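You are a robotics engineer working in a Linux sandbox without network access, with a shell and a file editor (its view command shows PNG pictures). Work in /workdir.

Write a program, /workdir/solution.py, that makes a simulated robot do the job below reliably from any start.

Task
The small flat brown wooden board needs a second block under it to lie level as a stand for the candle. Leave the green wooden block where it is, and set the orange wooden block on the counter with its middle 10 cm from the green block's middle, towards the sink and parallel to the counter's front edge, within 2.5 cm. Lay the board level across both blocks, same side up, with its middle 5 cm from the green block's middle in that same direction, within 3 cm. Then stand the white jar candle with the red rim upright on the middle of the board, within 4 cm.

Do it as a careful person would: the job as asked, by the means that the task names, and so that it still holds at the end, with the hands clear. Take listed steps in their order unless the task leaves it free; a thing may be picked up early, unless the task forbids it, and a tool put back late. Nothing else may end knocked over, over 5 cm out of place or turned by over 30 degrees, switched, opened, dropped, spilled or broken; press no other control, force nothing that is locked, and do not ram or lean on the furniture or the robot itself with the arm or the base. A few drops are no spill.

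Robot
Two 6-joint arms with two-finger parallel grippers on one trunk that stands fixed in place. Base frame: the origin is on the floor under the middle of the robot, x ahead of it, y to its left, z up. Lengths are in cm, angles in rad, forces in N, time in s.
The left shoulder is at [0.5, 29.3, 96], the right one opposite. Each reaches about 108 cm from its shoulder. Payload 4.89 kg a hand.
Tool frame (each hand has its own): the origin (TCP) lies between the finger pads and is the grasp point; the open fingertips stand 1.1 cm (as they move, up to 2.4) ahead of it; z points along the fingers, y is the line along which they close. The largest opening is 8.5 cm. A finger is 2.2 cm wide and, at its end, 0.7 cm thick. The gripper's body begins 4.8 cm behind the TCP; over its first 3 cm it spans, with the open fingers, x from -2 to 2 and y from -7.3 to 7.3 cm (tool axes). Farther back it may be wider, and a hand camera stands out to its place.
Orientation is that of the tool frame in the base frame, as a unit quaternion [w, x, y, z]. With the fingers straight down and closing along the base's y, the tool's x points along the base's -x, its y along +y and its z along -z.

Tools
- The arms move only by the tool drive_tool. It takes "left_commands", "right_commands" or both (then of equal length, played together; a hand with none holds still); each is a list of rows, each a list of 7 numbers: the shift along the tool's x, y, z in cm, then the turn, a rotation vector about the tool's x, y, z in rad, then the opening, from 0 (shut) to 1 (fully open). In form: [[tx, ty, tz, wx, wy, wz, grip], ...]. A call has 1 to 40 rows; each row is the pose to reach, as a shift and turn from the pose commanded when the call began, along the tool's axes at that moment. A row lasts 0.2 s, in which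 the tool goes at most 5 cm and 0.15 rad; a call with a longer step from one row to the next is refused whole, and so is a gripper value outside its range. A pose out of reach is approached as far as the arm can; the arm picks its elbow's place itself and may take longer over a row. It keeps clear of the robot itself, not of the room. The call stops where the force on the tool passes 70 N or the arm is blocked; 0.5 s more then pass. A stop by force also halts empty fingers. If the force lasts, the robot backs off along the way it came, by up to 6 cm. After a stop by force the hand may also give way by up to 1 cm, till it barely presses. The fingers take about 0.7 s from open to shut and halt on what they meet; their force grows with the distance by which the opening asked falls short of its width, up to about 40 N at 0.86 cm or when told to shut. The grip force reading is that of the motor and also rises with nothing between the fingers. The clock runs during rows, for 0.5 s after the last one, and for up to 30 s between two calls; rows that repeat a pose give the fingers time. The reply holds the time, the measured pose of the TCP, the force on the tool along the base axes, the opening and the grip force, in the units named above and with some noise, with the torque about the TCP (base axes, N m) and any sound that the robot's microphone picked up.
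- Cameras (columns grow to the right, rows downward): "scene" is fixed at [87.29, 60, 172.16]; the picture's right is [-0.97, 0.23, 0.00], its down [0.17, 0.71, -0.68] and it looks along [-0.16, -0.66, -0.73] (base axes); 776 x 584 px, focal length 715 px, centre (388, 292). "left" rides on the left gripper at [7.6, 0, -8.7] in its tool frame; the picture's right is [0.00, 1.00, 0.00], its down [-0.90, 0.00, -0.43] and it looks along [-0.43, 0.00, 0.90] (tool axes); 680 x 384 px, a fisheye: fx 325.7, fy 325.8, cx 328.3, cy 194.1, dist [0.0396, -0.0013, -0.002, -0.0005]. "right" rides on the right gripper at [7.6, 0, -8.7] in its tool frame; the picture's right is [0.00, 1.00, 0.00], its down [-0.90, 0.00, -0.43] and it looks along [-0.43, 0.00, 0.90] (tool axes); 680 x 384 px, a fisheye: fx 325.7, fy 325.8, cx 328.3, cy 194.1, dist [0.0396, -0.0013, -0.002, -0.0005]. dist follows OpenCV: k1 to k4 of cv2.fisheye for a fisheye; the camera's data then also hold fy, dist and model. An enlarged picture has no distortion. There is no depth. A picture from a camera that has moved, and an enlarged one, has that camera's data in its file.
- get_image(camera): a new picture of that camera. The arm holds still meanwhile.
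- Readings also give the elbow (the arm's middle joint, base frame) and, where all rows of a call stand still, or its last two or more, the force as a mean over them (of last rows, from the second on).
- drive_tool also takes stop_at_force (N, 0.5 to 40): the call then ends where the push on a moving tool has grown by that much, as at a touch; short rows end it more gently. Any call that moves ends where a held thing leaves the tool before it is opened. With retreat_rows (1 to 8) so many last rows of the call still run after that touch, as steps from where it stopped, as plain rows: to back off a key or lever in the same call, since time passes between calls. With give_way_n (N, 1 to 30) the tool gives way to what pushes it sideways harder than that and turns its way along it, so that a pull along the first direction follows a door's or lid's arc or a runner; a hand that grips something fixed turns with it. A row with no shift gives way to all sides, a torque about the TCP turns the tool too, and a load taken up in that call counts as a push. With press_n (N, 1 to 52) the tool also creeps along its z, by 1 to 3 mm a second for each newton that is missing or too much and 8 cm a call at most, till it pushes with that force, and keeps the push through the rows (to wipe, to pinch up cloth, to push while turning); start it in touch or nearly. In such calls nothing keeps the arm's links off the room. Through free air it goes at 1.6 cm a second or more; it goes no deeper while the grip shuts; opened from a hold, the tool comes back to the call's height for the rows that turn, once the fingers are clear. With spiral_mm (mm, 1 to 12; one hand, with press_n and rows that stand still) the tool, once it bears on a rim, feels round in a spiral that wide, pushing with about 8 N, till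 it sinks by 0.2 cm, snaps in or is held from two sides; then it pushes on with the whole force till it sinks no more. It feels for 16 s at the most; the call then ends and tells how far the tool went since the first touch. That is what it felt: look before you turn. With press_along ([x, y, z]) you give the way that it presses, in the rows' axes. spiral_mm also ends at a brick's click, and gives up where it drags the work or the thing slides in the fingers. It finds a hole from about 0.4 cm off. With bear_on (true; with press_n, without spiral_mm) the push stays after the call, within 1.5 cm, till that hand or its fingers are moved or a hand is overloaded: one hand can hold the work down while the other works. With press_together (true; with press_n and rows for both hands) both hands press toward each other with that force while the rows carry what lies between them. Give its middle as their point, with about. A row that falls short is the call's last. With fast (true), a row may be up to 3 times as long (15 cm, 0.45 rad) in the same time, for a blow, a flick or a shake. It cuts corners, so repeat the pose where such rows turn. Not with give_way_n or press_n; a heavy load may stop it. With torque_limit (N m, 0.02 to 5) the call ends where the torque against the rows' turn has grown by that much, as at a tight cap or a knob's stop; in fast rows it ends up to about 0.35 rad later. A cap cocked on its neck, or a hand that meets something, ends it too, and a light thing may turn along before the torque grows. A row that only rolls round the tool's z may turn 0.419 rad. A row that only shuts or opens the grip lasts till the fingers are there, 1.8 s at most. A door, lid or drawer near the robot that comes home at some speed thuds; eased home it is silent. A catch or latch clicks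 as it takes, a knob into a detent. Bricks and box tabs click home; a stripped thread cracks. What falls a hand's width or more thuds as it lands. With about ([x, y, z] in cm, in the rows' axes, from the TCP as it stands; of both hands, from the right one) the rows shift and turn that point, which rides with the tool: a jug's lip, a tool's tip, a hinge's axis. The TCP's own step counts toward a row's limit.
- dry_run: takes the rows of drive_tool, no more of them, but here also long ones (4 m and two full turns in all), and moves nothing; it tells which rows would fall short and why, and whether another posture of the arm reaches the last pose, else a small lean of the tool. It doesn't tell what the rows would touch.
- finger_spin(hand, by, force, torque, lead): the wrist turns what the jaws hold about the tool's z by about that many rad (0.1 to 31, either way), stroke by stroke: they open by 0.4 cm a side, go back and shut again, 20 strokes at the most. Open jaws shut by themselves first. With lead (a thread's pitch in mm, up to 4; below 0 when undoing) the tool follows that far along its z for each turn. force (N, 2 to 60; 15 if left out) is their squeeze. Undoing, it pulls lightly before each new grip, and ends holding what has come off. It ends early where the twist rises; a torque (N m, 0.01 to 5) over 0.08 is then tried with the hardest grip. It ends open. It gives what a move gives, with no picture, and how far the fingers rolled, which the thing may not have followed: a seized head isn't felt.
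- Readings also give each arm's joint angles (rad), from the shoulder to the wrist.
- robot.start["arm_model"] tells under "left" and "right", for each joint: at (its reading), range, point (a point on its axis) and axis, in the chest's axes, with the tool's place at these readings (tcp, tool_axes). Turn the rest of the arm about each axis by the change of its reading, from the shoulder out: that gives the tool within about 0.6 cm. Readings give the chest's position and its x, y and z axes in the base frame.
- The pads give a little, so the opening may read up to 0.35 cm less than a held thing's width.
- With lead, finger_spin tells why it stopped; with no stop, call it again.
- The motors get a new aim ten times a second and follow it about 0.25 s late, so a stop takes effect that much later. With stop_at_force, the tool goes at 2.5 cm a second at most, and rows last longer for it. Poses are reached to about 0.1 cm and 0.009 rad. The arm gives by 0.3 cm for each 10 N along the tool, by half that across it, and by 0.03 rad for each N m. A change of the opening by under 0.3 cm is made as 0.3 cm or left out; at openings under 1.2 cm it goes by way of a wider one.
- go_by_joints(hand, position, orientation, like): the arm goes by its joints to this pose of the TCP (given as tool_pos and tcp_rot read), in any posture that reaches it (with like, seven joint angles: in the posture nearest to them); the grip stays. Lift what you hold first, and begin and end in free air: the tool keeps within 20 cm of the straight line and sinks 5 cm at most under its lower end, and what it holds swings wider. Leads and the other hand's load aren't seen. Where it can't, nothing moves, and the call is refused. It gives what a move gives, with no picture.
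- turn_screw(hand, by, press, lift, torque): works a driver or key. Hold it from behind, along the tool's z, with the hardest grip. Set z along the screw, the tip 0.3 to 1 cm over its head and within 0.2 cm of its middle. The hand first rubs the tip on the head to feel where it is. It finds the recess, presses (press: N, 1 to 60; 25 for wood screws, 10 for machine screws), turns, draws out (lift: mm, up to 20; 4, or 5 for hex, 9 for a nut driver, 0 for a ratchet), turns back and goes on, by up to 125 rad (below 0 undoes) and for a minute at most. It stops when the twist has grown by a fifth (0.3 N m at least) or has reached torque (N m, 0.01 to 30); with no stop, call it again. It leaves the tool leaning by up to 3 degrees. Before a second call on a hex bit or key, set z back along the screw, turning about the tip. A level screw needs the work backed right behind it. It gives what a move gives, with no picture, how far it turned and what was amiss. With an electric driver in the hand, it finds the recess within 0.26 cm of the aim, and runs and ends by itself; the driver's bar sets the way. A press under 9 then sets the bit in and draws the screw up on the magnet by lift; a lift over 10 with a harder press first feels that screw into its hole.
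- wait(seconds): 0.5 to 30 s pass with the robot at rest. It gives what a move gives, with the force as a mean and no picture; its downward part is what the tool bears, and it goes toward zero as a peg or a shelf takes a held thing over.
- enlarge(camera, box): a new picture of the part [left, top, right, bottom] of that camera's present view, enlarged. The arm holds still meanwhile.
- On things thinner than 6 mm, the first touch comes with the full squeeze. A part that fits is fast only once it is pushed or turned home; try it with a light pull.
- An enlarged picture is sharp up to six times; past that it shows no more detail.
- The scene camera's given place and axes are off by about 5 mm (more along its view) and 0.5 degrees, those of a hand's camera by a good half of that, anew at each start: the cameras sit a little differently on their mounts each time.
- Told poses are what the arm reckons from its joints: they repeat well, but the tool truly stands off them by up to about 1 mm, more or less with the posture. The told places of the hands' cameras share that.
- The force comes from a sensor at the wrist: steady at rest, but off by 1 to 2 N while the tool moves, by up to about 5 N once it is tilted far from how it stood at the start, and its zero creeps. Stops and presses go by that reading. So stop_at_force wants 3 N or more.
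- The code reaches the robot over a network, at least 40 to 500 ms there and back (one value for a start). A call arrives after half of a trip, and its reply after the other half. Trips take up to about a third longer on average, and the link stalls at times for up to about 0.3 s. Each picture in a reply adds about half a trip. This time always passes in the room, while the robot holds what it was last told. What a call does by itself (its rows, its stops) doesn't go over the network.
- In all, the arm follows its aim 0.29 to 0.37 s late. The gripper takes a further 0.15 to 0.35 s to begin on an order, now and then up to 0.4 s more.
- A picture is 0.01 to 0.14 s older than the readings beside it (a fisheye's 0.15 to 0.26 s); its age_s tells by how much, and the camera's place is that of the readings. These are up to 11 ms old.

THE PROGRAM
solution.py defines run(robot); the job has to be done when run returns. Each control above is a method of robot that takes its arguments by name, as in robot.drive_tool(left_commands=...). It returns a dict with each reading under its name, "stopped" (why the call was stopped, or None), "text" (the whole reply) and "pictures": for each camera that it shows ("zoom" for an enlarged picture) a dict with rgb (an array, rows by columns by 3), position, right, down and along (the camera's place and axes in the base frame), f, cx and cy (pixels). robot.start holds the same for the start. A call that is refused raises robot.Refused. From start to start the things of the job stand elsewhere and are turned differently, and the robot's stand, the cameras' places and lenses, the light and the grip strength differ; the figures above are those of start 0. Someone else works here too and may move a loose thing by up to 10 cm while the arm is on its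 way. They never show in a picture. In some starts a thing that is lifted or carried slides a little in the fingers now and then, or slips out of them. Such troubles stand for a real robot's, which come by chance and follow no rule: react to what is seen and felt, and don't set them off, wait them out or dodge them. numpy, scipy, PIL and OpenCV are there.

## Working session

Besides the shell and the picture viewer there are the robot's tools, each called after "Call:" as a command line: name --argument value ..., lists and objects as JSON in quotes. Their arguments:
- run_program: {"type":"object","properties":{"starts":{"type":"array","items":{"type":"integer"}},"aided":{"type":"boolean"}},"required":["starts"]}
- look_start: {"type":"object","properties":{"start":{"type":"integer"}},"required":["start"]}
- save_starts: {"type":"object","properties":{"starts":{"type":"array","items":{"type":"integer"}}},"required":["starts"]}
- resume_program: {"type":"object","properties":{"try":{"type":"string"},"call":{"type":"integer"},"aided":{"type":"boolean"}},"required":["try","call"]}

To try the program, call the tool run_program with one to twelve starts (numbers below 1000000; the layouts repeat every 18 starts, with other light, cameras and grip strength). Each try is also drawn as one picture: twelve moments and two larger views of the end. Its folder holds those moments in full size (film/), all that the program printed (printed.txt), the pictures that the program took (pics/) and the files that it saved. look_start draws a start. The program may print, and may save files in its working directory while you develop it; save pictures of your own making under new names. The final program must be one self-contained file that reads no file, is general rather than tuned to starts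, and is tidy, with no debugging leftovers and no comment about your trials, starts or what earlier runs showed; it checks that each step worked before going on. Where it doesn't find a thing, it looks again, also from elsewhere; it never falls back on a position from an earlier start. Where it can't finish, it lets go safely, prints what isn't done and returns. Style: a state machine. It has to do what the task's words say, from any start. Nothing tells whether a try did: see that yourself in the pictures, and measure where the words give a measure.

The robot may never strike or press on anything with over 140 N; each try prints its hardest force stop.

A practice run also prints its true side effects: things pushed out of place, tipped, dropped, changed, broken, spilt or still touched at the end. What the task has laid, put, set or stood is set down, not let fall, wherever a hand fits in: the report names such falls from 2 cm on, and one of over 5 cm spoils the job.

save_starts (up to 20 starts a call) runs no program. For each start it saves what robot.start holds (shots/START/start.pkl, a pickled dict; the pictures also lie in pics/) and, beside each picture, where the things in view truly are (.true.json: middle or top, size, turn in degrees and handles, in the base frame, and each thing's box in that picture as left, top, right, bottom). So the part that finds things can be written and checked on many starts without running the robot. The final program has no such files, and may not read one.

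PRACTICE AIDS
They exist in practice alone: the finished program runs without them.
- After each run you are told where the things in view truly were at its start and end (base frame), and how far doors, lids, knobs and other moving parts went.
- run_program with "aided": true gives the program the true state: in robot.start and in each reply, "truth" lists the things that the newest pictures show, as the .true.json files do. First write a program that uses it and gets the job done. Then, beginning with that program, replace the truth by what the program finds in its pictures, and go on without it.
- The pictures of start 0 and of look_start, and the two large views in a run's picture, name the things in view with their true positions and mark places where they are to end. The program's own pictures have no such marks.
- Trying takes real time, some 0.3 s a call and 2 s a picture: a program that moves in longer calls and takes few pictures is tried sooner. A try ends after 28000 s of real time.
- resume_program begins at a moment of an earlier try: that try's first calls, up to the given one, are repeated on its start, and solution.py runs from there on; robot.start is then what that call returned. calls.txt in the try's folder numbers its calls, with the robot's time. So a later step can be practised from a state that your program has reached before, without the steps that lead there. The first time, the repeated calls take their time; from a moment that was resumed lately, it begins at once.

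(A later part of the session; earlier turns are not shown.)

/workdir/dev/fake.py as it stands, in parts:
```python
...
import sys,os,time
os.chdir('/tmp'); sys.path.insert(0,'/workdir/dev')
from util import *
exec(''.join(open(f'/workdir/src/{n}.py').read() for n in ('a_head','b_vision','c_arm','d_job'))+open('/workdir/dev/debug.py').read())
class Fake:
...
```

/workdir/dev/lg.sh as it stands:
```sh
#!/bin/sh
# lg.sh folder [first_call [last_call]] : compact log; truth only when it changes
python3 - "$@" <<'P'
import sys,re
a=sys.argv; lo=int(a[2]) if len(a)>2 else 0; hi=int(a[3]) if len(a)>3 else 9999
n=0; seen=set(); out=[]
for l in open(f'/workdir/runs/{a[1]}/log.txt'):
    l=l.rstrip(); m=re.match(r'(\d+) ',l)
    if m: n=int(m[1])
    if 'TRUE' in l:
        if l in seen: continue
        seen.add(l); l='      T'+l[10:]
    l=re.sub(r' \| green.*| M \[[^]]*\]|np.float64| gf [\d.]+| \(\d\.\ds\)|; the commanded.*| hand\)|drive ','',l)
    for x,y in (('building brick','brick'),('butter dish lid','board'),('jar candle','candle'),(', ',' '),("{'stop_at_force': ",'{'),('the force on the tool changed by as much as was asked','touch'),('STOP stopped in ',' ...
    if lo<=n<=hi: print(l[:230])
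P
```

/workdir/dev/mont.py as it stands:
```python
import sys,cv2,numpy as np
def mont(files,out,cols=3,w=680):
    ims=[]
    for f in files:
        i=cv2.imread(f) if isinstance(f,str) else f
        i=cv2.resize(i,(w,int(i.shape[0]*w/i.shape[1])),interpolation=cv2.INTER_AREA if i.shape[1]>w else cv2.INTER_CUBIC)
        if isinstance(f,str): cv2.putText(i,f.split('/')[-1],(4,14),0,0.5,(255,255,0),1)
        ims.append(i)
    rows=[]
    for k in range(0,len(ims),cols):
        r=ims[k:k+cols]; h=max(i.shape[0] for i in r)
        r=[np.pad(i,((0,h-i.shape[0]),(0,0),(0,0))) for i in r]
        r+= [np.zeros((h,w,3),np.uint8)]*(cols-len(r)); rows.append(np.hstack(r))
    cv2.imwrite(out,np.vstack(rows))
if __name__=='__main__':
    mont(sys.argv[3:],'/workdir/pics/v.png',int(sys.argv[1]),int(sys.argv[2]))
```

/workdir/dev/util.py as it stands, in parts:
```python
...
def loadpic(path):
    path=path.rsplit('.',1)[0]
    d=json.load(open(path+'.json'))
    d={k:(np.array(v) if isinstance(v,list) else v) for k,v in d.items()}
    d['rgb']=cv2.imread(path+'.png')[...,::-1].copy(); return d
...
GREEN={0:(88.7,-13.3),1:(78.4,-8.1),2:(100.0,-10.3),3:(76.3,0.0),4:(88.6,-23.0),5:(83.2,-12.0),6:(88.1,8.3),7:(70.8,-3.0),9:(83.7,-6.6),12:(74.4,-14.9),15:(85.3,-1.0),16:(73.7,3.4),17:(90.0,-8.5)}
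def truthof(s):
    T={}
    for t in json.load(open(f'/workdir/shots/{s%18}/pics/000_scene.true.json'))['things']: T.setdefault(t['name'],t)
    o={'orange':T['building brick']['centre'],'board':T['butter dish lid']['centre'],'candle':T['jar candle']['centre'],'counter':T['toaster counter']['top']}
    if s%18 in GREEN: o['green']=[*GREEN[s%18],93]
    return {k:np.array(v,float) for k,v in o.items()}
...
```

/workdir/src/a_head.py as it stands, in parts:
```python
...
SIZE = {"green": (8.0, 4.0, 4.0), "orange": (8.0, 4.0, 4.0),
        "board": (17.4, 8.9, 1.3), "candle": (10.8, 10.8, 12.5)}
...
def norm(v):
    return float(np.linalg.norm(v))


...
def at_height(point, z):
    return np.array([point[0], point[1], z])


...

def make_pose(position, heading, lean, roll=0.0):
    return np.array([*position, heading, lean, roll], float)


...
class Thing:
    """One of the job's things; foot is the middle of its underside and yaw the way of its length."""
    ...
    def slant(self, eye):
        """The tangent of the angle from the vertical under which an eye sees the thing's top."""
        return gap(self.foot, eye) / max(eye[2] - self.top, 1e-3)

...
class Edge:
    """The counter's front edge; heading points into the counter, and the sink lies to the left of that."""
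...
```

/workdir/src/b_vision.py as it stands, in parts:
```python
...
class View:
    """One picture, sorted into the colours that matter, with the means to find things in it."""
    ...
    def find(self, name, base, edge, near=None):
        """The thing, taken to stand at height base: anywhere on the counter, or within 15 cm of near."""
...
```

Call:
run_program --starts '[0,2,6,17]' --aided true

```text
start 0: the program ran to its end; ended at 125 s after 64 calls; force stops 0; side effects: none; picture: runs/012_start0/film.png
truly, at the start (base frame, cm): building brick middle [74.5, -25.5, 93.0], turned -90.0 degrees; toaster counter top [91.0, -20.0, 91.0], turned -90.0 degrees; butter dish lid middle [90.9, 13.9, 91.6], turned 0.0 degrees; jar candle middle [89.7, -44.7, 97.2], turned -102.0 degrees
truly, at the end (base frame, cm): building brick middle [89.0, -3.4, 93.0], turned -91.0 degrees; toaster counter top [91.0, -20.0, 91.0], turned -90.0 degrees; butter dish lid middle [100.8, 13.3, 91.6], turned 0.0 degrees; jar candle middle [89.7, -44.7, 97.2], turned -102.0 degrees
truly, parts that move: toaster browning dial turns from 0 (shut) to 250 (open) degrees: 100 at the start, 100 to 100 on the way, 100 at the end; toaster lever slides from 0 (shut) to 76 (open) mm: -0 at the start, -0 to -0 on the way, -0 at the end; utensil drawer slides from 0 (shut) to 450 (open) mm: 0 at the start, 0 to 0 on the way, 0 at the end; cutlery drawer slides from 0 (shut) to 450 (open) mm: 0 at the start, 0 to 0 on the way, 0 at the end; toaster cancel button slides from 0 (shut) to 2 (open) mm: -0 at the start, -0 to -0 on the way, -0 at the end; sink tap turns from 0 (shut) to 70 (open) degrees: 0 at the start, 0 to 0 on the way, 0 at the end; sink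 lamp switch turns from -25 (shut) to 25 (open) degrees: 25 at the start, 25 to 25 on the way, 25 at the end
draw_board: the fingers met something behind the board
draw_board: no way to slide the board
draw_board: no way to slide the board
draw_board: no way to slide the board
draw_board: no way to slide the board
Not done: lay the board, stand the candle.

start 2: the program ran to its end; ended at 340 s after 137 calls; force stops 0; side effects: none; picture: runs/012_start2/film.png
truly, at the start (base frame, cm): building brick middle [79.3, -37.1, 93.0], turned -90.0 degrees; toaster counter top [86.0, -20.0, 91.0], turned -90.0 degrees; butter dish lid middle [74.4, 25.3, 91.6], turned 0.0 degrees; jar candle middle [89.7, -23.3, 97.2], turned 162.0 degrees
truly, at the end (base frame, cm): building brick middle [100.3, -0.6, 93.0], turned -90.0 degrees; toaster counter top [86.0, -20.0, 91.0], turned -90.0 degrees; butter dish lid middle [102.0, -5.2, 95.6], turned -6.0 degrees; jar candle middle [100.9, -4.6, 102.5], turned -166.0 degrees
truly, parts that move: toaster lever slides from 0 (shut) to 76 (open) mm: -0 at the start, -0 to -0 on the way, -0 at the end; toaster browning dial turns from 0 (shut) to 250 (open) degrees: 100 at the start, 100 to 100 on the way, 100 at the end; cutlery drawer slides from 0 (shut) to 450 (open) mm: 0 at the start, 0 to 0 on the way, 0 at the end; utensil drawer slides from 0 (shut) to 450 (open) mm: 0 at the start, 0 to 0 on the way, 0 at the end; toaster cancel button slides from 0 (shut) to 2 (open) mm: -0 at the start, -0 to -0 on the way, -0 at the end; sink tap turns from 0 (shut) to 70 (open) degrees: 0 at the start, 0 to 0 on the way, 0 at the end; tap spout turns from -75 (shut) to 60 (open) degrees: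 -42 at the start, -42 to -42 on the way, -42 at the end; sink lamp switch turns from -25 (shut) to 25 (open) degrees: 25 at the start, 25 to 25 on the way, 25 at the end
lay_board: the board is not in the fingers
The job is done.

start 6: the program ran to its end; ended at 207 s after 82 calls; force stops 0; side effects: none; picture: runs/012_start6/film.png
truly, at the start (base frame, cm): building brick middle [73.4, -9.7, 93.0], turned -90.0 degrees; toaster counter top [86.0, -10.0, 91.0], turned -90.0 degrees; butter dish lid middle [97.8, 31.2, 91.6], turned 0.0 degrees; jar candle middle [91.1, -12.7, 97.2], turned -75.0 degrees
truly, at the end (base frame, cm): building brick middle [87.4, 18.5, 93.0], turned -89.0 degrees; toaster counter top [86.0, -10.0, 91.0], turned -90.0 degrees; butter dish lid middle [87.1, 13.5, 95.6], turned 1.0 degrees; jar candle middle [88.5, 13.7, 102.5], turned -71.0 degrees
truly, parts that move: toaster browning dial turns from 0 (shut) to 250 (open) degrees: 100 at the start, 100 to 100 on the way, 100 at the end; cutlery drawer slides from 0 (shut) to 450 (open) mm: 0 at the start, 0 to 0 on the way, 0 at the end; toaster lever slides from 0 (shut) to 76 (open) mm: -0 at the start, -0 to -0 on the way, -0 at the end; toaster cancel button slides from 0 (shut) to 2 (open) mm: -0 at the start, -0 to -0 on the way, -0 at the end; utensil drawer slides from 0 (shut) to 450 (open) mm: 0 at the start, 0 to 0 on the way, 0 at the end; sink tap turns from 0 (shut) to 70 (open) degrees: 0 at the start, 0 to 0 on the way, 0 at the end; tap spout turns from -75 (shut) to 60 (open) degrees: -42 at the start, -42 to -42 on the way, -42 at the end
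The job is done.

start 17: the program ran to its end; ended at 198 s after 82 calls; force stops 0; side effects: none; picture: runs/012_start17/film.png
truly, at the start (base frame, cm): building brick middle [70.1, -17.8, 93.0], turned -90.0 degrees; toaster counter top [81.0, -20.0, 91.0], turned -90.0 degrees; butter dish lid middle [71.5, 24.1, 91.6], turned 0.0 degrees; jar candle middle [66.4, -40.0, 97.2], turned 64.0 degrees
truly, at the end (base frame, cm): building brick middle [90.0, 1.6, 93.0], turned -89.0 degrees; toaster counter top [81.0, -20.0, 91.0], turned -90.0 degrees; butter dish lid middle [89.4, -3.4, 95.6], turned 1.0 degrees; jar candle middle [90.9, -2.3, 102.5], turned 89.0 degrees
truly, parts that move: toaster lever slides from 0 (shut) to 76 (open) mm: -0 at the start, -0 to -0 on the way, -0 at the end; toaster browning dial turns from 0 (shut) to 250 (open) degrees: 100 at the start, 100 to 100 on the way, 100 at the end; cutlery drawer slides from 0 (shut) to 450 (open) mm: 0 at the start, 0 to 0 on the way, 0 at the end; toaster cancel button slides from 0 (shut) to 2 (open) mm: -0 at the start, -0 to -0 on the way, -0 at the end; utensil drawer slides from 0 (shut) to 450 (open) mm: 0 at the start, 0 to 0 on the way, 0 at the end; sink tap turns from 0 (shut) to 70 (open) degrees: 0 at the start, 0 to 0 on the way, 0 at the end; tap spout turns from -75 (shut) to 60 (open) degrees: -42 at the start, -42 to -42 on the way, -42 at the end; sink lamp switch turns from -25 (shut) to 25 (open) degrees: 25 at the start, 25 to 25 on the way, 25 at the end
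The job is done.
```

```bash
cd /workdir && dev/lg.sh 012_start0 | sed -n '/STATE inspect_board/,$p' | head -32 | cut -c1-180; echo =====; dev/lg.sh 012_start2 | sed -n '/STATE take_board/,$p' | grep -v route | head -75 | cut -c1-180
```

```text
STATE inspect_board
   route right [86.8 7.6 104.5 -2.1 -0.5 -0]
29 t 56.5 right 6  p [86.7 7.58 104.56] F [1.3 0.3 0.6] w 8.48
30 t 56.5 image right eye [88.1 9.8 115.7]
   look ('board',) -> board [91.15 14.1 91] yaw 0 seen 1.00
STATE draw_board
31 t 58.9 left 2  p [39.91 41.8 120.02] F [0.8 -0.9 0.1] w 4.73
   route right [40 -42 120 0 0 0]
32 t 64.4 right 23  p [40.27 -42.2 119.82] F [0.5 0.1 0.3] w 8.48
   route left [98.7 14.1 99.4 -0 0.5 0]
33 t 69.4 left 21  p [98.7 14.04 99.34] F [-0.3 -0.2 -0.3] w 4.73
34 t 69.4 image left eye [87.8 14 103.4]
   has_moved board False
35 t 73.1 left 14 {5} p [101.54 14.11 94.72] F [-0.6 0.2 1.5] w 4.73 STOP row 14 (left: touch
STATE recover
36 t 75.5 left 8  p [98.65 14.08 99.96] F [-0.2 -0.4 0.2] w 4.73
STATE inspect_blocks
   route left [40 42 120 0 0 0]
37 t 80.6 left 21  p [40.1 41.95 120.32] F [0.6 -1 -0.2] w 4.73
   route right [86.6 -17.1 108.4 -2.1 -0.3 -0]
38 t 85.6 right 21  p [86.58 -17.16 108.29] F [0.5 0.3 0.2] w 8.48
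39 t 85.6 image right eye [88.9 -13.1 118.8]
      T board [100.8 13.3 91.6] yaw 0 tilt 0
   look ('green',) -> green [88.96 -13.06 91] yaw -90 seen 1.00
   route right [87 -7.2 108.4 -2.1 -0.3 -0]
40 t 87.6 right 4  p [86.98 -7.19 108.5] F [0.5 -0.3 0.1] w 8.48
41 t 87.6 image right eye [89.3 -3 118.9]
   look ('orange',) -> orange [89.37 -3.16 91] yaw 90 seen 1.00
STATE inspect_board
   route right [87.5 7.8 104.5 -2.1 -0.5 -0]
42 t 90.1 right 6  p [87.54 7.81 104.54] F [0.6 0.2 0.3] w 8.48
43 t 90.1 image right eye [88.9 10 115.7]
=====
STATE take_board
60 t 138.9 left 2  p [72.95 25.57 105.73] F [0.7 -1.5 -0.1] w 5.45
61 t 141.6 left 10  p [46.81 15 113.92] F [0.6 1 -1.6] w 5.45
62 t 146.7 go_by left 0  p [52.88 19 110] F [-0.9 -1.2 -4.8] w 5.45
63 t 148.2 left 4  p [54.35 24.26 103.69] F [-1.2 -1 -3.8] w 5.45
64 t 148.2 image left eye [45.5 31.6 103.5]
   has_moved board False
65 t 150 left 5  p [54.3 24.29 91.56] F [-0.9 -0.3 -4.2] w 5.45
66 t 153.5 left 14 {6} p [60.47 24.54 91.74] F [-1.6 -0.5 -4.4] w 5.45
67 t 155.4 left 2  p [60.53 24.46 91.71] F [-1.5 -0.7 -4.1] w 1.32
68 t 155.4 image scene eye [51.6 59.2 171.2]
      T board [68.3 24.9 91.7] yaw 1 tilt 0
   look () -> 
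69 t 157.1 left 3  p [60.4 24.56 93.2] F [-1.1 -1.4 -5.1] w 1.27
STATE lay_board
70 t 158.9 left 5  p [60.43 24.57 97.08] F [-0.6 -0.2 -5.1] w 1.27
71 t 162.2 left 18  p [83.24 14.56 97.08] F [-0.8 0 -4.1] w 0 STOP row 14 (left: the held thing left the tool
STATE recover
72 t 165.6 left 6  p [83.25 14.57 97.05] F [-0.8 -0.1 -4] w 5.4
73 t 167.9 left 8  p [76.74 15.03 97.12] F [-0.1 -0.5 -4] w 5.4
74 t 170.4 left 9  p [52.92 18.92 110.04] F [-0.5 -0.7 -4.5] w 5.4
75 t 175.4 go_by left 0  p [46.84 15.05 113.99] F [-0.6 1.1 -1.7] w 5.4
76 t 181.3 left 26  p [88.14 18.09 105.88] F [0.5 0.5 -0.9] w 5.4
77 t 182.8 left 2  p [88.14 18.1 105.89] F [0.6 0.6 -0.8] w 8.52
78 t 182.8 image left eye [90.5 14 116.4]
      T board [90.1 16.2 91.6] yaw -2 tilt 0
   look ('board',) -> board [90.61 16.12 91] yaw -2 seen 1.00
STATE inspect_blocks
79 t 185.6 left 8  p [95.55 -1.91 105.45] F [2 0.7 -1.6] w 8.52
80 t 185.6 image left eye [95.8 -2.1 117]
   look ('green',) -> green [100.55 -10.31 91] yaw 90 seen 1.00
81 t 188.3 left 8  p [94.39 3.31 107.21] F [0.5 1.2 -1.7] w 8.52
82 t 188.3 image left eye [96.7 2.1 118.4]
   look ('orange',) -> orange [100.97 -0.42 91] yaw 89 seen 1.00
STATE inspect_board
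83 t 190.6 left 6  p [86.55 18.44 105.8] F [0.7 0.8 -1.2] w 8.52
84 t 190.6 image left eye [90.7 16.1 116.3]
   look ('board',) -> board [90.61 16.4 91] yaw -2 seen 0.98
STATE draw_board
85 t 192.7 left 2  p [86.55 18.44 105.8] F [0.6 0.5 -1.1] w 4.73
86 t 200.5 left 34  p [98.13 16.26 99.39] F [-0.5 0.8 -0.9] w 4.73
87 t 200.5 image left eye [87.4 16.6 103.3]
   has_moved board False
88 t 204.3 left 15 {5} p [101.33 16.01 93.66] F [0 0.9 -1.5] w 4.73
89 t 213 left 40 {12} p [81.51 16.74 93.84] F [0.8 0.9 -1.5] w 4.73
90 t 215.6 left 9 {12} p [77.52 16.81 93.72] F [2.7 0.3 1.5] w 4.73
91 t 218.1 left 9  p [75.01 16.9 99.35] F [0.1 1.4 -2] w 4.73
STATE inspect_board
92 t 220.4 left 8  p [73.05 17.08 105.71] F [0.8 -1.3 -0.1] w 4.73
93 t 222.1 left 2  p [73.03 17.09 105.74] F [0.9 -1.2 0.2] w 8.52
94 t 222.1 image left eye [68.4 17.1 116.2]
      T board [68.3 16.8 91.6] yaw -2 tilt 0
   look ('board',) -> board [68 16.59 91] yaw -1 seen 1.00
STATE take_board
95 t 223.9 left 2  p [73.03 17.08 105.74] F [0.7 -1.4 -0.1] w 5.4
96 t 226.4 left 9  p [46.92 14.94 113.91] F [0.2 0.9 -2.4] w 5.4
97 t 231.5 go_by left 0  p [52.9 19 109.96] F [-0.6 -1.2 -4.2] w 5.4
98 t 232.8 left 3  p [54.37 16.86 103.69] F [-1 -0.8 -3.5] w 5.4
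99 t 232.8 image left eye [45.9 24.7 103.6]
   has_moved board False
100 t 234.6 left 5  p [54.35 16.88 91.66] F [-1.1 -1 -4.2] w 5.4
101 t 238.1 left 14 {6} p [60.52 16.74 91.66] F [-0.5 -0.9 -4.5] w 5.4
102 t 240.2 left 2  p [60.52 16.73 91.67] F [-0.6 -0.5 -4.5] w 1.27
103 t 240.2 image scene eye [51.6 59.2 171.2]
      T board [68.3 16.8 91.7] yaw -2 tilt 0
   look () -> 
104 t 241.9 left 3  p [60.53 16.75 93.13] F [-0.6 -0.8 -5.6] w 1.27
STATE lay_board
105 t 243.8 left 5  p [60.48 16.74 97] F [-0.7 -0.5 -5] w 1.27
106 t 248 left 17  p [90.5 11.15 97.18] F [-1.4 0.1 -4.7] w 1.27
107 t 250.9 left 11  p [93.19 -4.63 98.83] F [-0.7 -0.1 -4.8] w 1.27
108 t 253.2 left 8 {4} p [93.26 -4.6 97.1] F [-1 0.5 -1.4] w 1.27
109 t 256.5 left 6  p [93.26 -4.62 97.01] F [-0.7 -0.5 -4] w 5.4
110 t 258.8 left 8  p [86.75 -3.91 97.1] F [0.5 -0.1 -4] w 5.4
STATE inspect_board
```

```bash
cd /workdir && dev/lg.sh 012_start2 111 140 | grep -v route | cut -c1-150; dev/lg.sh 012_start17 | sed -n '/STATE take_candle/,$p' | cut -c1-150; ls runs/012_start0/pics | tail -n 32 | head -8
```

```text
111 t 262.3 left 14  p [53.02 19.15 110.06] F [-0.6 -1.1 -4.4] w 5.4
112 t 267.3 go_by left 0  p [46.81 15.01 114.03] F [0.3 0.9 -1.7] w 5.4
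113 t 275.6 left 38  p [90.92 -5.35 106.9] F [-0.4 1.1 -2.2] w 5.4
114 t 277.1 left 2  p [90.91 -5.35 106.92] F [-0.4 1 -2.3] w 8.52
115 t 277.1 image left eye [91.2 -5.4 118.4]
      T board [102 -5.2 95.6] yaw -6 tilt 0
   look ('board',) -> board [102.46 -4.84 95] yaw -6 seen 0.99
STATE inspect_candle
116 t 280 left 8  p [77.96 -23.27 111.93] F [-0.1 1.2 -3] w 8.52
117 t 280 image left eye [76 -23.2 123.2]
   look ('candle',) -> candle [90.17 -22.96 91] yaw 0 seen 1.00
STATE take_candle
118 t 282.4 right 2  p [39.96 -42.07 119.65] F [0.3 0.5 0.3] w 4.2
119 t 290.1 left 35  p [40.06 41.99 120.28] F [1 -1.2 -1.1] w 8.52
120 t 294 right 16  p [84.39 -19.72 107.22] F [-0.3 0.8 1.4] w 4.2
121 t 294 image right eye [73.4 -23.1 108.7]
   has_moved candle False
122 t 298 right 16 {5} p [89.17 -18.16 101.62] F [-0.2 0.7 1.3] w 4.2
123 t 299.8 right 2  p [89.2 -18.19 101.65] F [1.1 0.5 2] w 1.13
STATE bring_candle
124 t 299.8 image scene eye [51.6 59.2 171.2]
      T candle [90.3 -22.8 97.3] yaw 170 tilt 0
   look () -> 
125 t 301.5 right 3  p [89.1 -18.16 103.11] F [-0.1 0.5 -4] w 1.08
126 t 303.8 right 6  p [87.26 -9.81 103.09] F [-0.2 1 -3.9] w 1.08
127 t 306 right 8 {5} p [87.23 -9.78 101.71] F [0.3 0.9 -0.7] w 1.08 STOP row 8 (right: touch
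STATE stand_candle
128 t 307.9 right 6  p [87.22 -9.85 110.42] F [-0.3 1.1 -4.2] w 1.08
129 t 310.6 right 9  p [97.89 -0.74 110.54] F [-0.1 0.8 -4] w 1.08
130 t 314.1 right 16 {5} p [97.89 -0.74 106.96] F [-0.1 0.7 -0.6] w 1.08 STOP row 15 (right: touch
131 t 317.5 right 6  p [97.89 -0.74 107] F [-0.4 0.9 1.4] w 4.25
132 t 320 right 9  p [94.11 -3.93 112.53] F [-0.2 1.3 1.6] w 4.25
STATE inspect_candle
133 t 328 right 36  p [89.15 -4.77 117.26] F [-0.2 0.5 1.2] w 4.25
134 t 329.7 right 2  p [89.16 -4.78 117.25] F [-0.2 0.5 1.3] w 8.47
135 t 329.7 image right eye [87.1 -4.8 128.6]
      T candle [100.9 -4.6 102.5] yaw -166 tilt 0
   look ('candle',) -> candle [101.39 -4.55 96.3] yaw 0 seen 1.00
136 t 332.1 right 7  p [84.49 -4.82 121.02] F [0.3 0.4 1] w 8.47
137 t 339.8 right 35  p [39.91 -41.84 120.15] F [0.6 0.7 0.3] w 8.47
END 339.8 137 survey inspect_blocks take_block set_block inspect_blocks take_block push_block inspect_blocks take_block push_block inspect_blocks insp
STATE take_candle
65 t 152.4 right 2  p [70.85 -40.56 116.88] F [0.1 0.4 -0.2] w 4.2
   route right [63.1 -36.1 107.5 0.3 0.3 0]
66 t 155 right 9  p [63.02 -36.08 107.5] F [-0.4 1.3 0] w 4.2
67 t 155 image right eye [53.6 -39 113.5]
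   has_moved candle False
68 t 159.3 right 17 {5} p [65.26 -35.42 100.28] F [-1 1.6 -1] w 4.2
69 t 161.1 right 2  p [65.26 -35.43 100.28] F [-1.2 0.9 -0.4] w 0.69
STATE bring_candle
70 t 161.1 image scene eye [75.8 -92.8 177.9]
      T candle [66.7 -40.1 97.3] yaw 67 tilt 0
   look () -> 
71 t 163 right 3  p [65.21 -35.36 101.83] F [-1.1 1.1 -5.9] w 0.69
   route right [79.3 -12.9 101.8 0.7 0.3 0]
72 t 166.9 right 15  p [79.31 -12.84 101.62] F [-1.2 0.5 -6.1] w 0.6
73 t 169.1 right 8 {5} p [79.25 -12.95 100.43] F [-0.4 1.5 -4.5] w 0.6 STOP row 8 (right: touch
STATE stand_candle
74 t 170.9 right 5  p [79.27 -12.92 107.73] F [-0.8 0.7 -5.8] w 0.57
75 t 173.6 right 10  p [87.26 0.98 107.71] F [-1.4 1 -6.2] w 0.57
76 t 176.2 right 11 {5} p [87.24 0.95 105.75] F [-0.7 1.1 -3.4] w 0.57 STOP row 10 (right: touch
77 t 179.6 right 6  p [87.36 0.96 105.8] F [-1.3 1.2 0.1] w 4.2
78 t 182.2 right 9  p [85.47 -0.44 112.81] F [-1.1 1.5 -0.9] w 4.2
STATE inspect_candle
   route right [72 -0.4 112.8 1.1 0.1 0] [72 -0.4 112.8 2.6 -0.7 0] [81.8 1.7 119.4 2.6 -0.7 0]
79 t 189.1 right 30  p [81.81 1.57 119.4] F [-1.5 0.7 0.3] w 4.2
80 t 190.8 right 2  p [81.8 1.59 119.4] F [-1.5 0.8 0.2] w 8.52
81 t 190.8 image right eye [82 1.4 130.9]
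      T brick [90 1.6 93] yaw -89 tilt 0
      T board [89.4 -3.4 95.6] yaw 1 tilt 0
      T candle [90.9 -2.3 102.5] yaw 89 tilt 0
      T brick [89.7 -8.6 93] yaw -90 tilt 0
   look ('candle',) -> candle [91.26 -2.31 96.3] yaw 0 seen 1.00
   route right [40 -42 120 0 0 0]
82 t 197.8 right 29  p [39.96 -41.98 120.11] F [0.1 1 -0.1] w 8.52
END 197.8 82 survey inspect_blocks take_block set_block inspect_blocks inspect_board draw_board inspect_board take_board lay_board inspect_board inspe
036_right.json
036_right.png
038_right.json
038_right.png
045_left.json
045_left.png
053_right.json
053_right.png
```

```bash
cd /workdir && ls runs/008_start7; grep -n "press_n" -B3 -A3 runs/008_start7/log.txt | cut -c1-200 | head -20; cat > dev/runs.py <<'P'
"""Pictures of aided runs with the truth at that moment."""
import re,glob,os
from util import *
def run_pictures(pattern):
    for d in sorted(glob.glob(f'/workdir/runs/{pattern}')):
        if not os.path.exists(d+'/log.txt'): continue
        files=[f for f in sorted(glob.glob(d+'/pics/*.png')) if not os.path.basename(f).startswith('000')]
        T=[]
        for l in open(d+'/log.txt'):
            if re.match(r'\d+ t [\d.]+ image',l): T.append([])
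            m=re.match(r'\s+TRUE (.*) \[(.*)\] yaw (\S+) tilt (\S+)',l)
            if m: T[-1].append((m[1],np.array(eval(m[2])),float(m[3]),float(m[4])))
        s=int(d.split('start')[1]); g=np.array(GREEN[s%18])
        for f,t in zip(files,T):
            o={}
            for n,c,yaw,tilt in t:
                n={'butter dish lid':'board','jar candle':'candle'}.get(n) or ('green' if np.linalg.norm(c[:2]-g)<1.5 else 'orange'); o[n]=(c,yaw,tilt)
            yield s,f,o
P
cat > dev/tbias.py <<'P'
import sys; sys.path.insert(0,'/workdir/dev')
from runs import *
exec(''.join(open(f'/workdir/src/{n}.py').read() for n in ('a_head','b_vision')))
from collections import defaultdict
E=defaultdict(list)
for s,f,T in run_pictures(sys.argv[1]):
    if 'scene' in f: continue
    p=loadpic(f); v=None; e=Edge(np.array([truthof(s)['counter'][0]-21.5,0,91]),0)
    for n,(c,yaw,tilt) in T.items():
        base=c[2]-SIZE[n][2]/2; t=Thing(n,at_height(c,base))
        if tilt>3 or t.slant(p['position'])>0.5 or p['position'][2]-t.top<14: continue
        v=v or View(p); r=v.find(n,base,e,t.foot)
        if r and r.seen>.8:
            d=r.foot-t.foot; E[s,f[-9:-4].strip('_')].append([d@p['right'],d@p['down']])
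for k in sorted(E): a=np.array(E[k]); print(k,len(a),a.mean(0).round(2),a.std(0).round(2))
P
python3 dev/tbias.py '0[01][289]_*'
```

```text
calls.txt
film
film.png
log.txt
pics
printed.txt
solution.py
100-   look ('left', 'board') -> board [83.3, 20.54, 91.0] yaw 0 seen 1.00 (0.4s)
101-35 t 61.4 drive left 4  p [83.33, 20.25, 97.02] F [0.6, 0.1, 0.8] M [-0.03, 0.1, -0.01] w 4.72 gf 0.1 
102-36 t 64.1 drive left 12 {'stop_at_force': 5} p [83.34, 20.25, 94.57] F [0.8, 0.7, 1.2] M [-0.08, 0.15, -0.03] w 4.72 gf 0.3 STOP stopped in row 11 (left hand): the force on the tool changed by as 
103:37 t 68.7 drive left 19 {'press_n': 10} p [62.7, 18.18, 94.56] F [5.9, 0.4, 9.4] M [-0.05, -0.07, -0.05] w 4.8 gf 1.5 
104-38 t 70.6 drive left 6  p [62.54, 18.14, 99.01] F [0.1, 0.5, -1.3] M [-0.06, -0.04, -0.03] w 4.72 gf 0.0 
105-STATE inspect_board | green [70.67, -2.85, 91.0] yaw -90 seen 1.00; orange [70.59, 7.07, 91.0] yaw 89 seen 1.00; board [62.66, 18.18, 91.0] yaw -0 seen 1.00; candle [69.87, -42.29, 91.0] yaw 0 see
106-   route left [67.3, 18.2, 105.7, 0.0, -0.3, -0.0] (0.0s)
--
133-   look ('left', 'board') -> board [66.96, 18.94, 91.0] yaw 1 seen 0.98 (0.6s)
134-48 t 84.3 drive left 4  p [67.01, 18.97, 96.91] F [0.5, 0.4, 0.2] M [-0.04, 0.06, -0.03] w 4.72 gf 0.1 
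135-49 t 87.1 drive left 12 {'stop_at_force': 5} p [66.98, 18.95, 94.56] F [0.3, 0.4, 1.3] M [-0.01, 0.06, -0.04] w 4.76 gf 0.3 STOP stopped in row 11 (left hand): the force on the tool changed by as 
136:50 t 88.8 drive left 5 {'press_n': 10} p [63.36, 19.04, 94.57] F [6.2, 1.4, 10.2] M [-0.07, -0.01, -0.05] w 4.8 gf 0.9 
137-51 t 90.8 drive left 6  p [63.14, 19.03, 99.06] F [-0.5, 0.5, -0.3] M [-0.07, -0.1, -0.05] w 4.72 gf 0.1 
138-STATE inspect_board | green [70.67, -2.85, 91.0] yaw -90 seen 1.00; orange [70.59, 7.07, 91.0] yaw 89 seen 1.00; board [63.34, 19.03, 91.0] yaw -0 seen 1.00; candle [69.87, -42.29, 91.0] yaw 0 see
139-   route left [68.0, 19.0, 105.7, 0.0, -0.3, -0.0] (0.0s)
--
157-   look ('left', 'board') -> board [66.96, 18.93, 91.0] yaw 1 seen 0.98 (0.6s)
158-58 t 101.2 drive left 4  p [66.94, 18.93, 97.0] F [0.9, 0.7, 0.1] M [-0.07, 0.12, -0.03] w 4.72 gf 0.0 
159-59 t 104.0 drive left 12 {'stop_at_force': 5} p [66.92, 18.91, 94.58] F [0.7, 0.8, 1.1] M [-0.06, 0.09, -0.04] w 4.76 gf 0.8 STOP stopped in row 11 (left hand): the force on the tool changed by as
160:60 t 105.7 drive left 5 {'press_n': 10} p [63.44, 18.94, 94.56] F [6.2, 1.4, 9.8] M [-0.04, 0.01, -0.1] w 4.8 gf 1.7 
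(0, 'left') 24 [ 0.01 -0.2 ] [0.07 0.07]
(0, 'right') 41 [ 0.1  -0.41] [0.06 0.16]
(2, 'left') 15 [-0.41 -0.31] [0.12 0.12]
(2, 'right') 20 [ 0.02 -0.45] [0.05 0.05]
(6, 'left') 37 [0.02 0.18] [0.05 0.06]
(7, 'left') 8 [ 0.43 -0.08] [0.02 0.09]
(7, 'right') 7 [-0.15 -0.09] [0.04 0.06]
(17, 'left') 8 [-0.1   0.18] [0.11 0.07]
(17, 'right') 4 [-0.19 -0.19] [0.05 0.07]
```

```bash
cd /workdir && grep -n "def drag_board\|def draw_board" -A32 runs/008_start7/solution.py | sed -n 1,40p; python3 dev/mont.py 2 500 runs/012_start0/pics/045_left.png runs/012_start0/pics/053_right.png
```

```text
916:    def draw_board(self):
917-        """Press two fingertips on the board and draw it until it stands out squarely over the edge."""
918-        edge, board, hand, options = self.room.edge, self.things["board"], self.left, []
919-        yaw = edge.heading + wrap(board.yaw - edge.heading, math.pi)
920-        depth = SIZE["board"][0] / 2 - OVERHANG
921-        slip = 0.04 * (edge.depth(board.foot) - depth)
922-        aside = (-2, -5, 1, -9, 5) if edge.depth(board.foot) > depth + 5 else (0, -4, 4)
923-        for lean, forward, (rank, shift), sidestep in itertools.product(
924-                (0.2, 0.35, 0.5, 0.7), (0, 4), enumerate(aside), (False, True)):
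925-            spot = at_height(board.foot - forward * direction(yaw), board.top + 2.2)
926-            grasp = Grasp(hand, make_pose(spot, yaw, lean), board)
927-            depths = [edge.depth(board.foot)] * sidestep + [depth - slip + forward]
928-            way = [grasp.pose] + [grasp.bring(edge.place(d, edge.along(board.foot) + shift, COUNTER_Z), edge.heading)
929-                                  for d in depths]
930-            room = self.room.clearance(hand, subdivide([shifted(way[0], 6 * UP), *way], 1.5), PAIR_WIDTH, grasp).min()
931-            if room > -0.5:
932-                options.append((2 * lean + forward / 2 + 0.3 * rank + sidestep + 4 * max(-room, 0), *way))
933-        start, *way = best(options, "no way to draw the board")
934-        hand.grip(PAIR_WIDTH)
935-        self.travel(hand, shifted(start, 6 * UP))
936-        if self.has_moved(hand, board):
937-            return self.inspect_board
938-        hand.move(shifted(start, 2.5 * UP), step=1.5)
939-        if not hand.feel(shifted(start, -0.7 * UP), 5, step=0.3):
940-            raise Setback("the fingers did not find the board's top")
941-        grasp, way = Grasp(hand, hand.pose, board), [shifted(pose, (hand.pose[2] - pose[2]) * UP) for pose in way]
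942-        hand.drive(*way, step=1.2, press_n=10, press_along=(-UP @ hand.axes).tolist())
943-        self.things["board"] = Thing("board", at_height(grasp.carried(hand.pose), COUNTER_Z), hand.pose[3])
944-        self.withdraw(hand)
945-        return self.inspect_board
946-
947-    def take_board(self):
948-        """Take the board by its faces, where it stands out over the edge or over the blocks."""
```

View /workdir/pics/v.png

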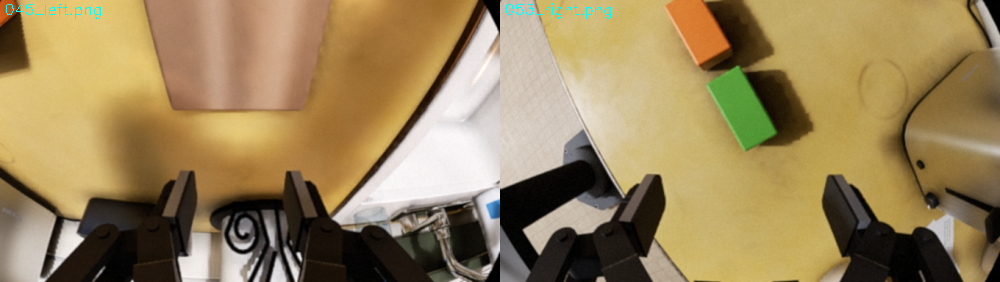

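```bash
cd /workdir && dev/lg.sh 012_start2 20 50 | grep -v route | cut -c1-140; dev/lg.sh 012_start6 | sed -n '/STATE draw_board/,/STATE take_board/p' | grep -v route | cut -c1-140
```

```text
20 t 40 right 25  p [90.53 -0.42 95.46] F [-0.4 0.2 0.7] w 4.01
21 t 42.1 right 9 {5} p [90.5 -0.45 94.22] F [-0.7 0.2 1.6] w 4.01 STOP row 8 (right: touch
22 t 44.2 right 6  p [90.57 -0.43 94.2] F [-0.5 0.4 1.2] w 6.77
23 t 46.3 right 7  p [90.46 -3.32 98.93] F [-0.5 0.8 0.8] w 6.77
STATE inspect_blocks
24 t 49.3 right 11  p [94.1 -13.81 107.16] F [-0.3 0.7 1] w 6.77
25 t 51 right 2  p [94.1 -13.81 107.16] F [-0.4 0.7 1.1] w 8.52
26 t 51 image right eye [96.4 -12.6 118.3]
      T brick [90.6 -0.8 93] yaw -90 tilt 0
   look ('green',) -> green [100.35 -10.09 91] yaw -89 seen 1.00
27 t 53.1 right 5  p [86.39 -2.58 108.38] F [-0.3 0.6 0.6] w 8.52
28 t 53.1 image right eye [90.5 -0.2 118.8]
   look ('orange',) -> orange [91 -0.56 91] yaw 90 seen 1.00
STATE take_block
STATE push_block
29 t 56.5 right 2  p [86.38 -2.56 108.37] F [-0.3 0.6 0.7] w 4.73
30 t 63.6 right 31  p [82.93 -0.58 99.4] F [0.1 0.1 0.6] w 4.73
31 t 63.6 image right eye [72.1 -0.6 103.3]
   has_moved orange True
STATE inspect_blocks
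32 t 71 right 32  p [94.01 -13.83 107.1] F [0 0.7 0.9] w 4.73
33 t 72.7 right 2  p [94.01 -13.83 107.12] F [-0.4 0.7 1.1] w 8.52
34 t 72.7 image right eye [96.2 -12.6 118.3]
   look ('green',) -> green [100.35 -10.14 91] yaw -89 seen 1.00
35 t 74.9 right 5  p [86.94 -2.79 108.49] F [0.1 0.3 0.9] w 8.52
36 t 74.9 image right eye [91.1 -0.4 118.9]
   look ('orange',) -> orange [91 -0.53 91] yaw 90 seen 1.00
STATE take_block
STATE push_block
37 t 78.2 right 2  p [86.97 -2.83 108.49] F [-0.2 0.2 0.7] w 4.73
38 t 85.3 right 31  p [82.97 -0.5 99.39] F [-0.3 0.1 0.3] w 4.73
39 t 85.3 image right eye [72.1 -0.5 103.2]
   has_moved orange False
40 t 88.8 right 13 {5} p [85.55 -0.61 94.43] F [-0.1 0.6 0.4] w 4.73
41 t 94.1 right 23 {12} p [96.28 -0.17 94.42] F [-0.4 0.4 0.9] w 4.73
42 t 96.4 right 8  p [92.94 -0.14 99.27] F [-0.3 0.7 0.5] w 4.73
STATE inspect_blocks
43 t 104.2 right 34  p [94.1 -13.74 107.21] F [-0.8 0.8 0.7] w 4.73
44 t 105.9 right 2  p [94.09 -13.74 107.23] F [-0.8 0.7 0.8] w 8.52
45 t 105.9 image right eye [96.3 -12.5 118.4]
      T brick [100.3 -0.6 93] yaw -90 tilt 0
   look ('green',) -> green [100.35 -10.08 91] yaw -89 seen 1.00
46 t 107.8 right 4  p [93.96 -3.81 107.23] F [-0.1 0.2 0.8] w 8.52
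47 t 107.8 image right eye [96.2 -2.5 118.4]
   look ('orange',) -> orange [100.63 -0.42 91] yaw -89 seen 1.00
STATE inspect_board
48 t 111.2 right 11  p [71.63 21.3 105.87] F [-0.2 0.3 0.6] w 8.52
49 t 111.2 image right eye [74.1 25.4 116.3]
   look ('board',) -> board [74.65 25.76 91] yaw 1 seen 0.89
STATE draw_board
50 t 113.9 left 2  p [39.97 41.86 119.94] F [0.3 -0.2 -0.7] w 4.73
STATE draw_board
32 t 62.7 left 2  p [94.16 33.4 105.79] F [-0.6 0.6 0.8] w 4.72
33 t 71 left 36  p [104.18 31.24 98.85] F [-1.9 0.9 1.3] w 4.72
34 t 71 image left eye [92.9 31.2 101.1]
   has_moved board False
35 t 75.2 left 15 {5} p [108.11 31.3 93.57] F [-1.7 0.8 2] w 4.72
36 t 84.1 left 40 {12} p [88.32 31.1 93.83] F [-0.3 1.3 1.3] w 4.72
37 t 89.3 left 22 {12} p [77.93 31.02 93.71] F [0.4 1.3 3.5] w 4.72
38 t 92 left 9  p [74.72 30.98 98.78] F [-1.4 1.1 1.1] w 4.72
STATE inspect_board
39 t 94.6 left 9  p [73.63 30.96 105.82] F [0.9 0.1 -0.4] w 4.72
40 t 96.4 left 2  p [73.64 30.96 105.81] F [0.8 0.1 -0.7] w 8.52
41 t 96.4 image left eye [69 30.9 116.3]
      T board [68.9 30.9 91.6] yaw 0 tilt 0
   look ('board',) -> board [69.17 30.89 91] yaw 1 seen 0.95
STATE take_board
```

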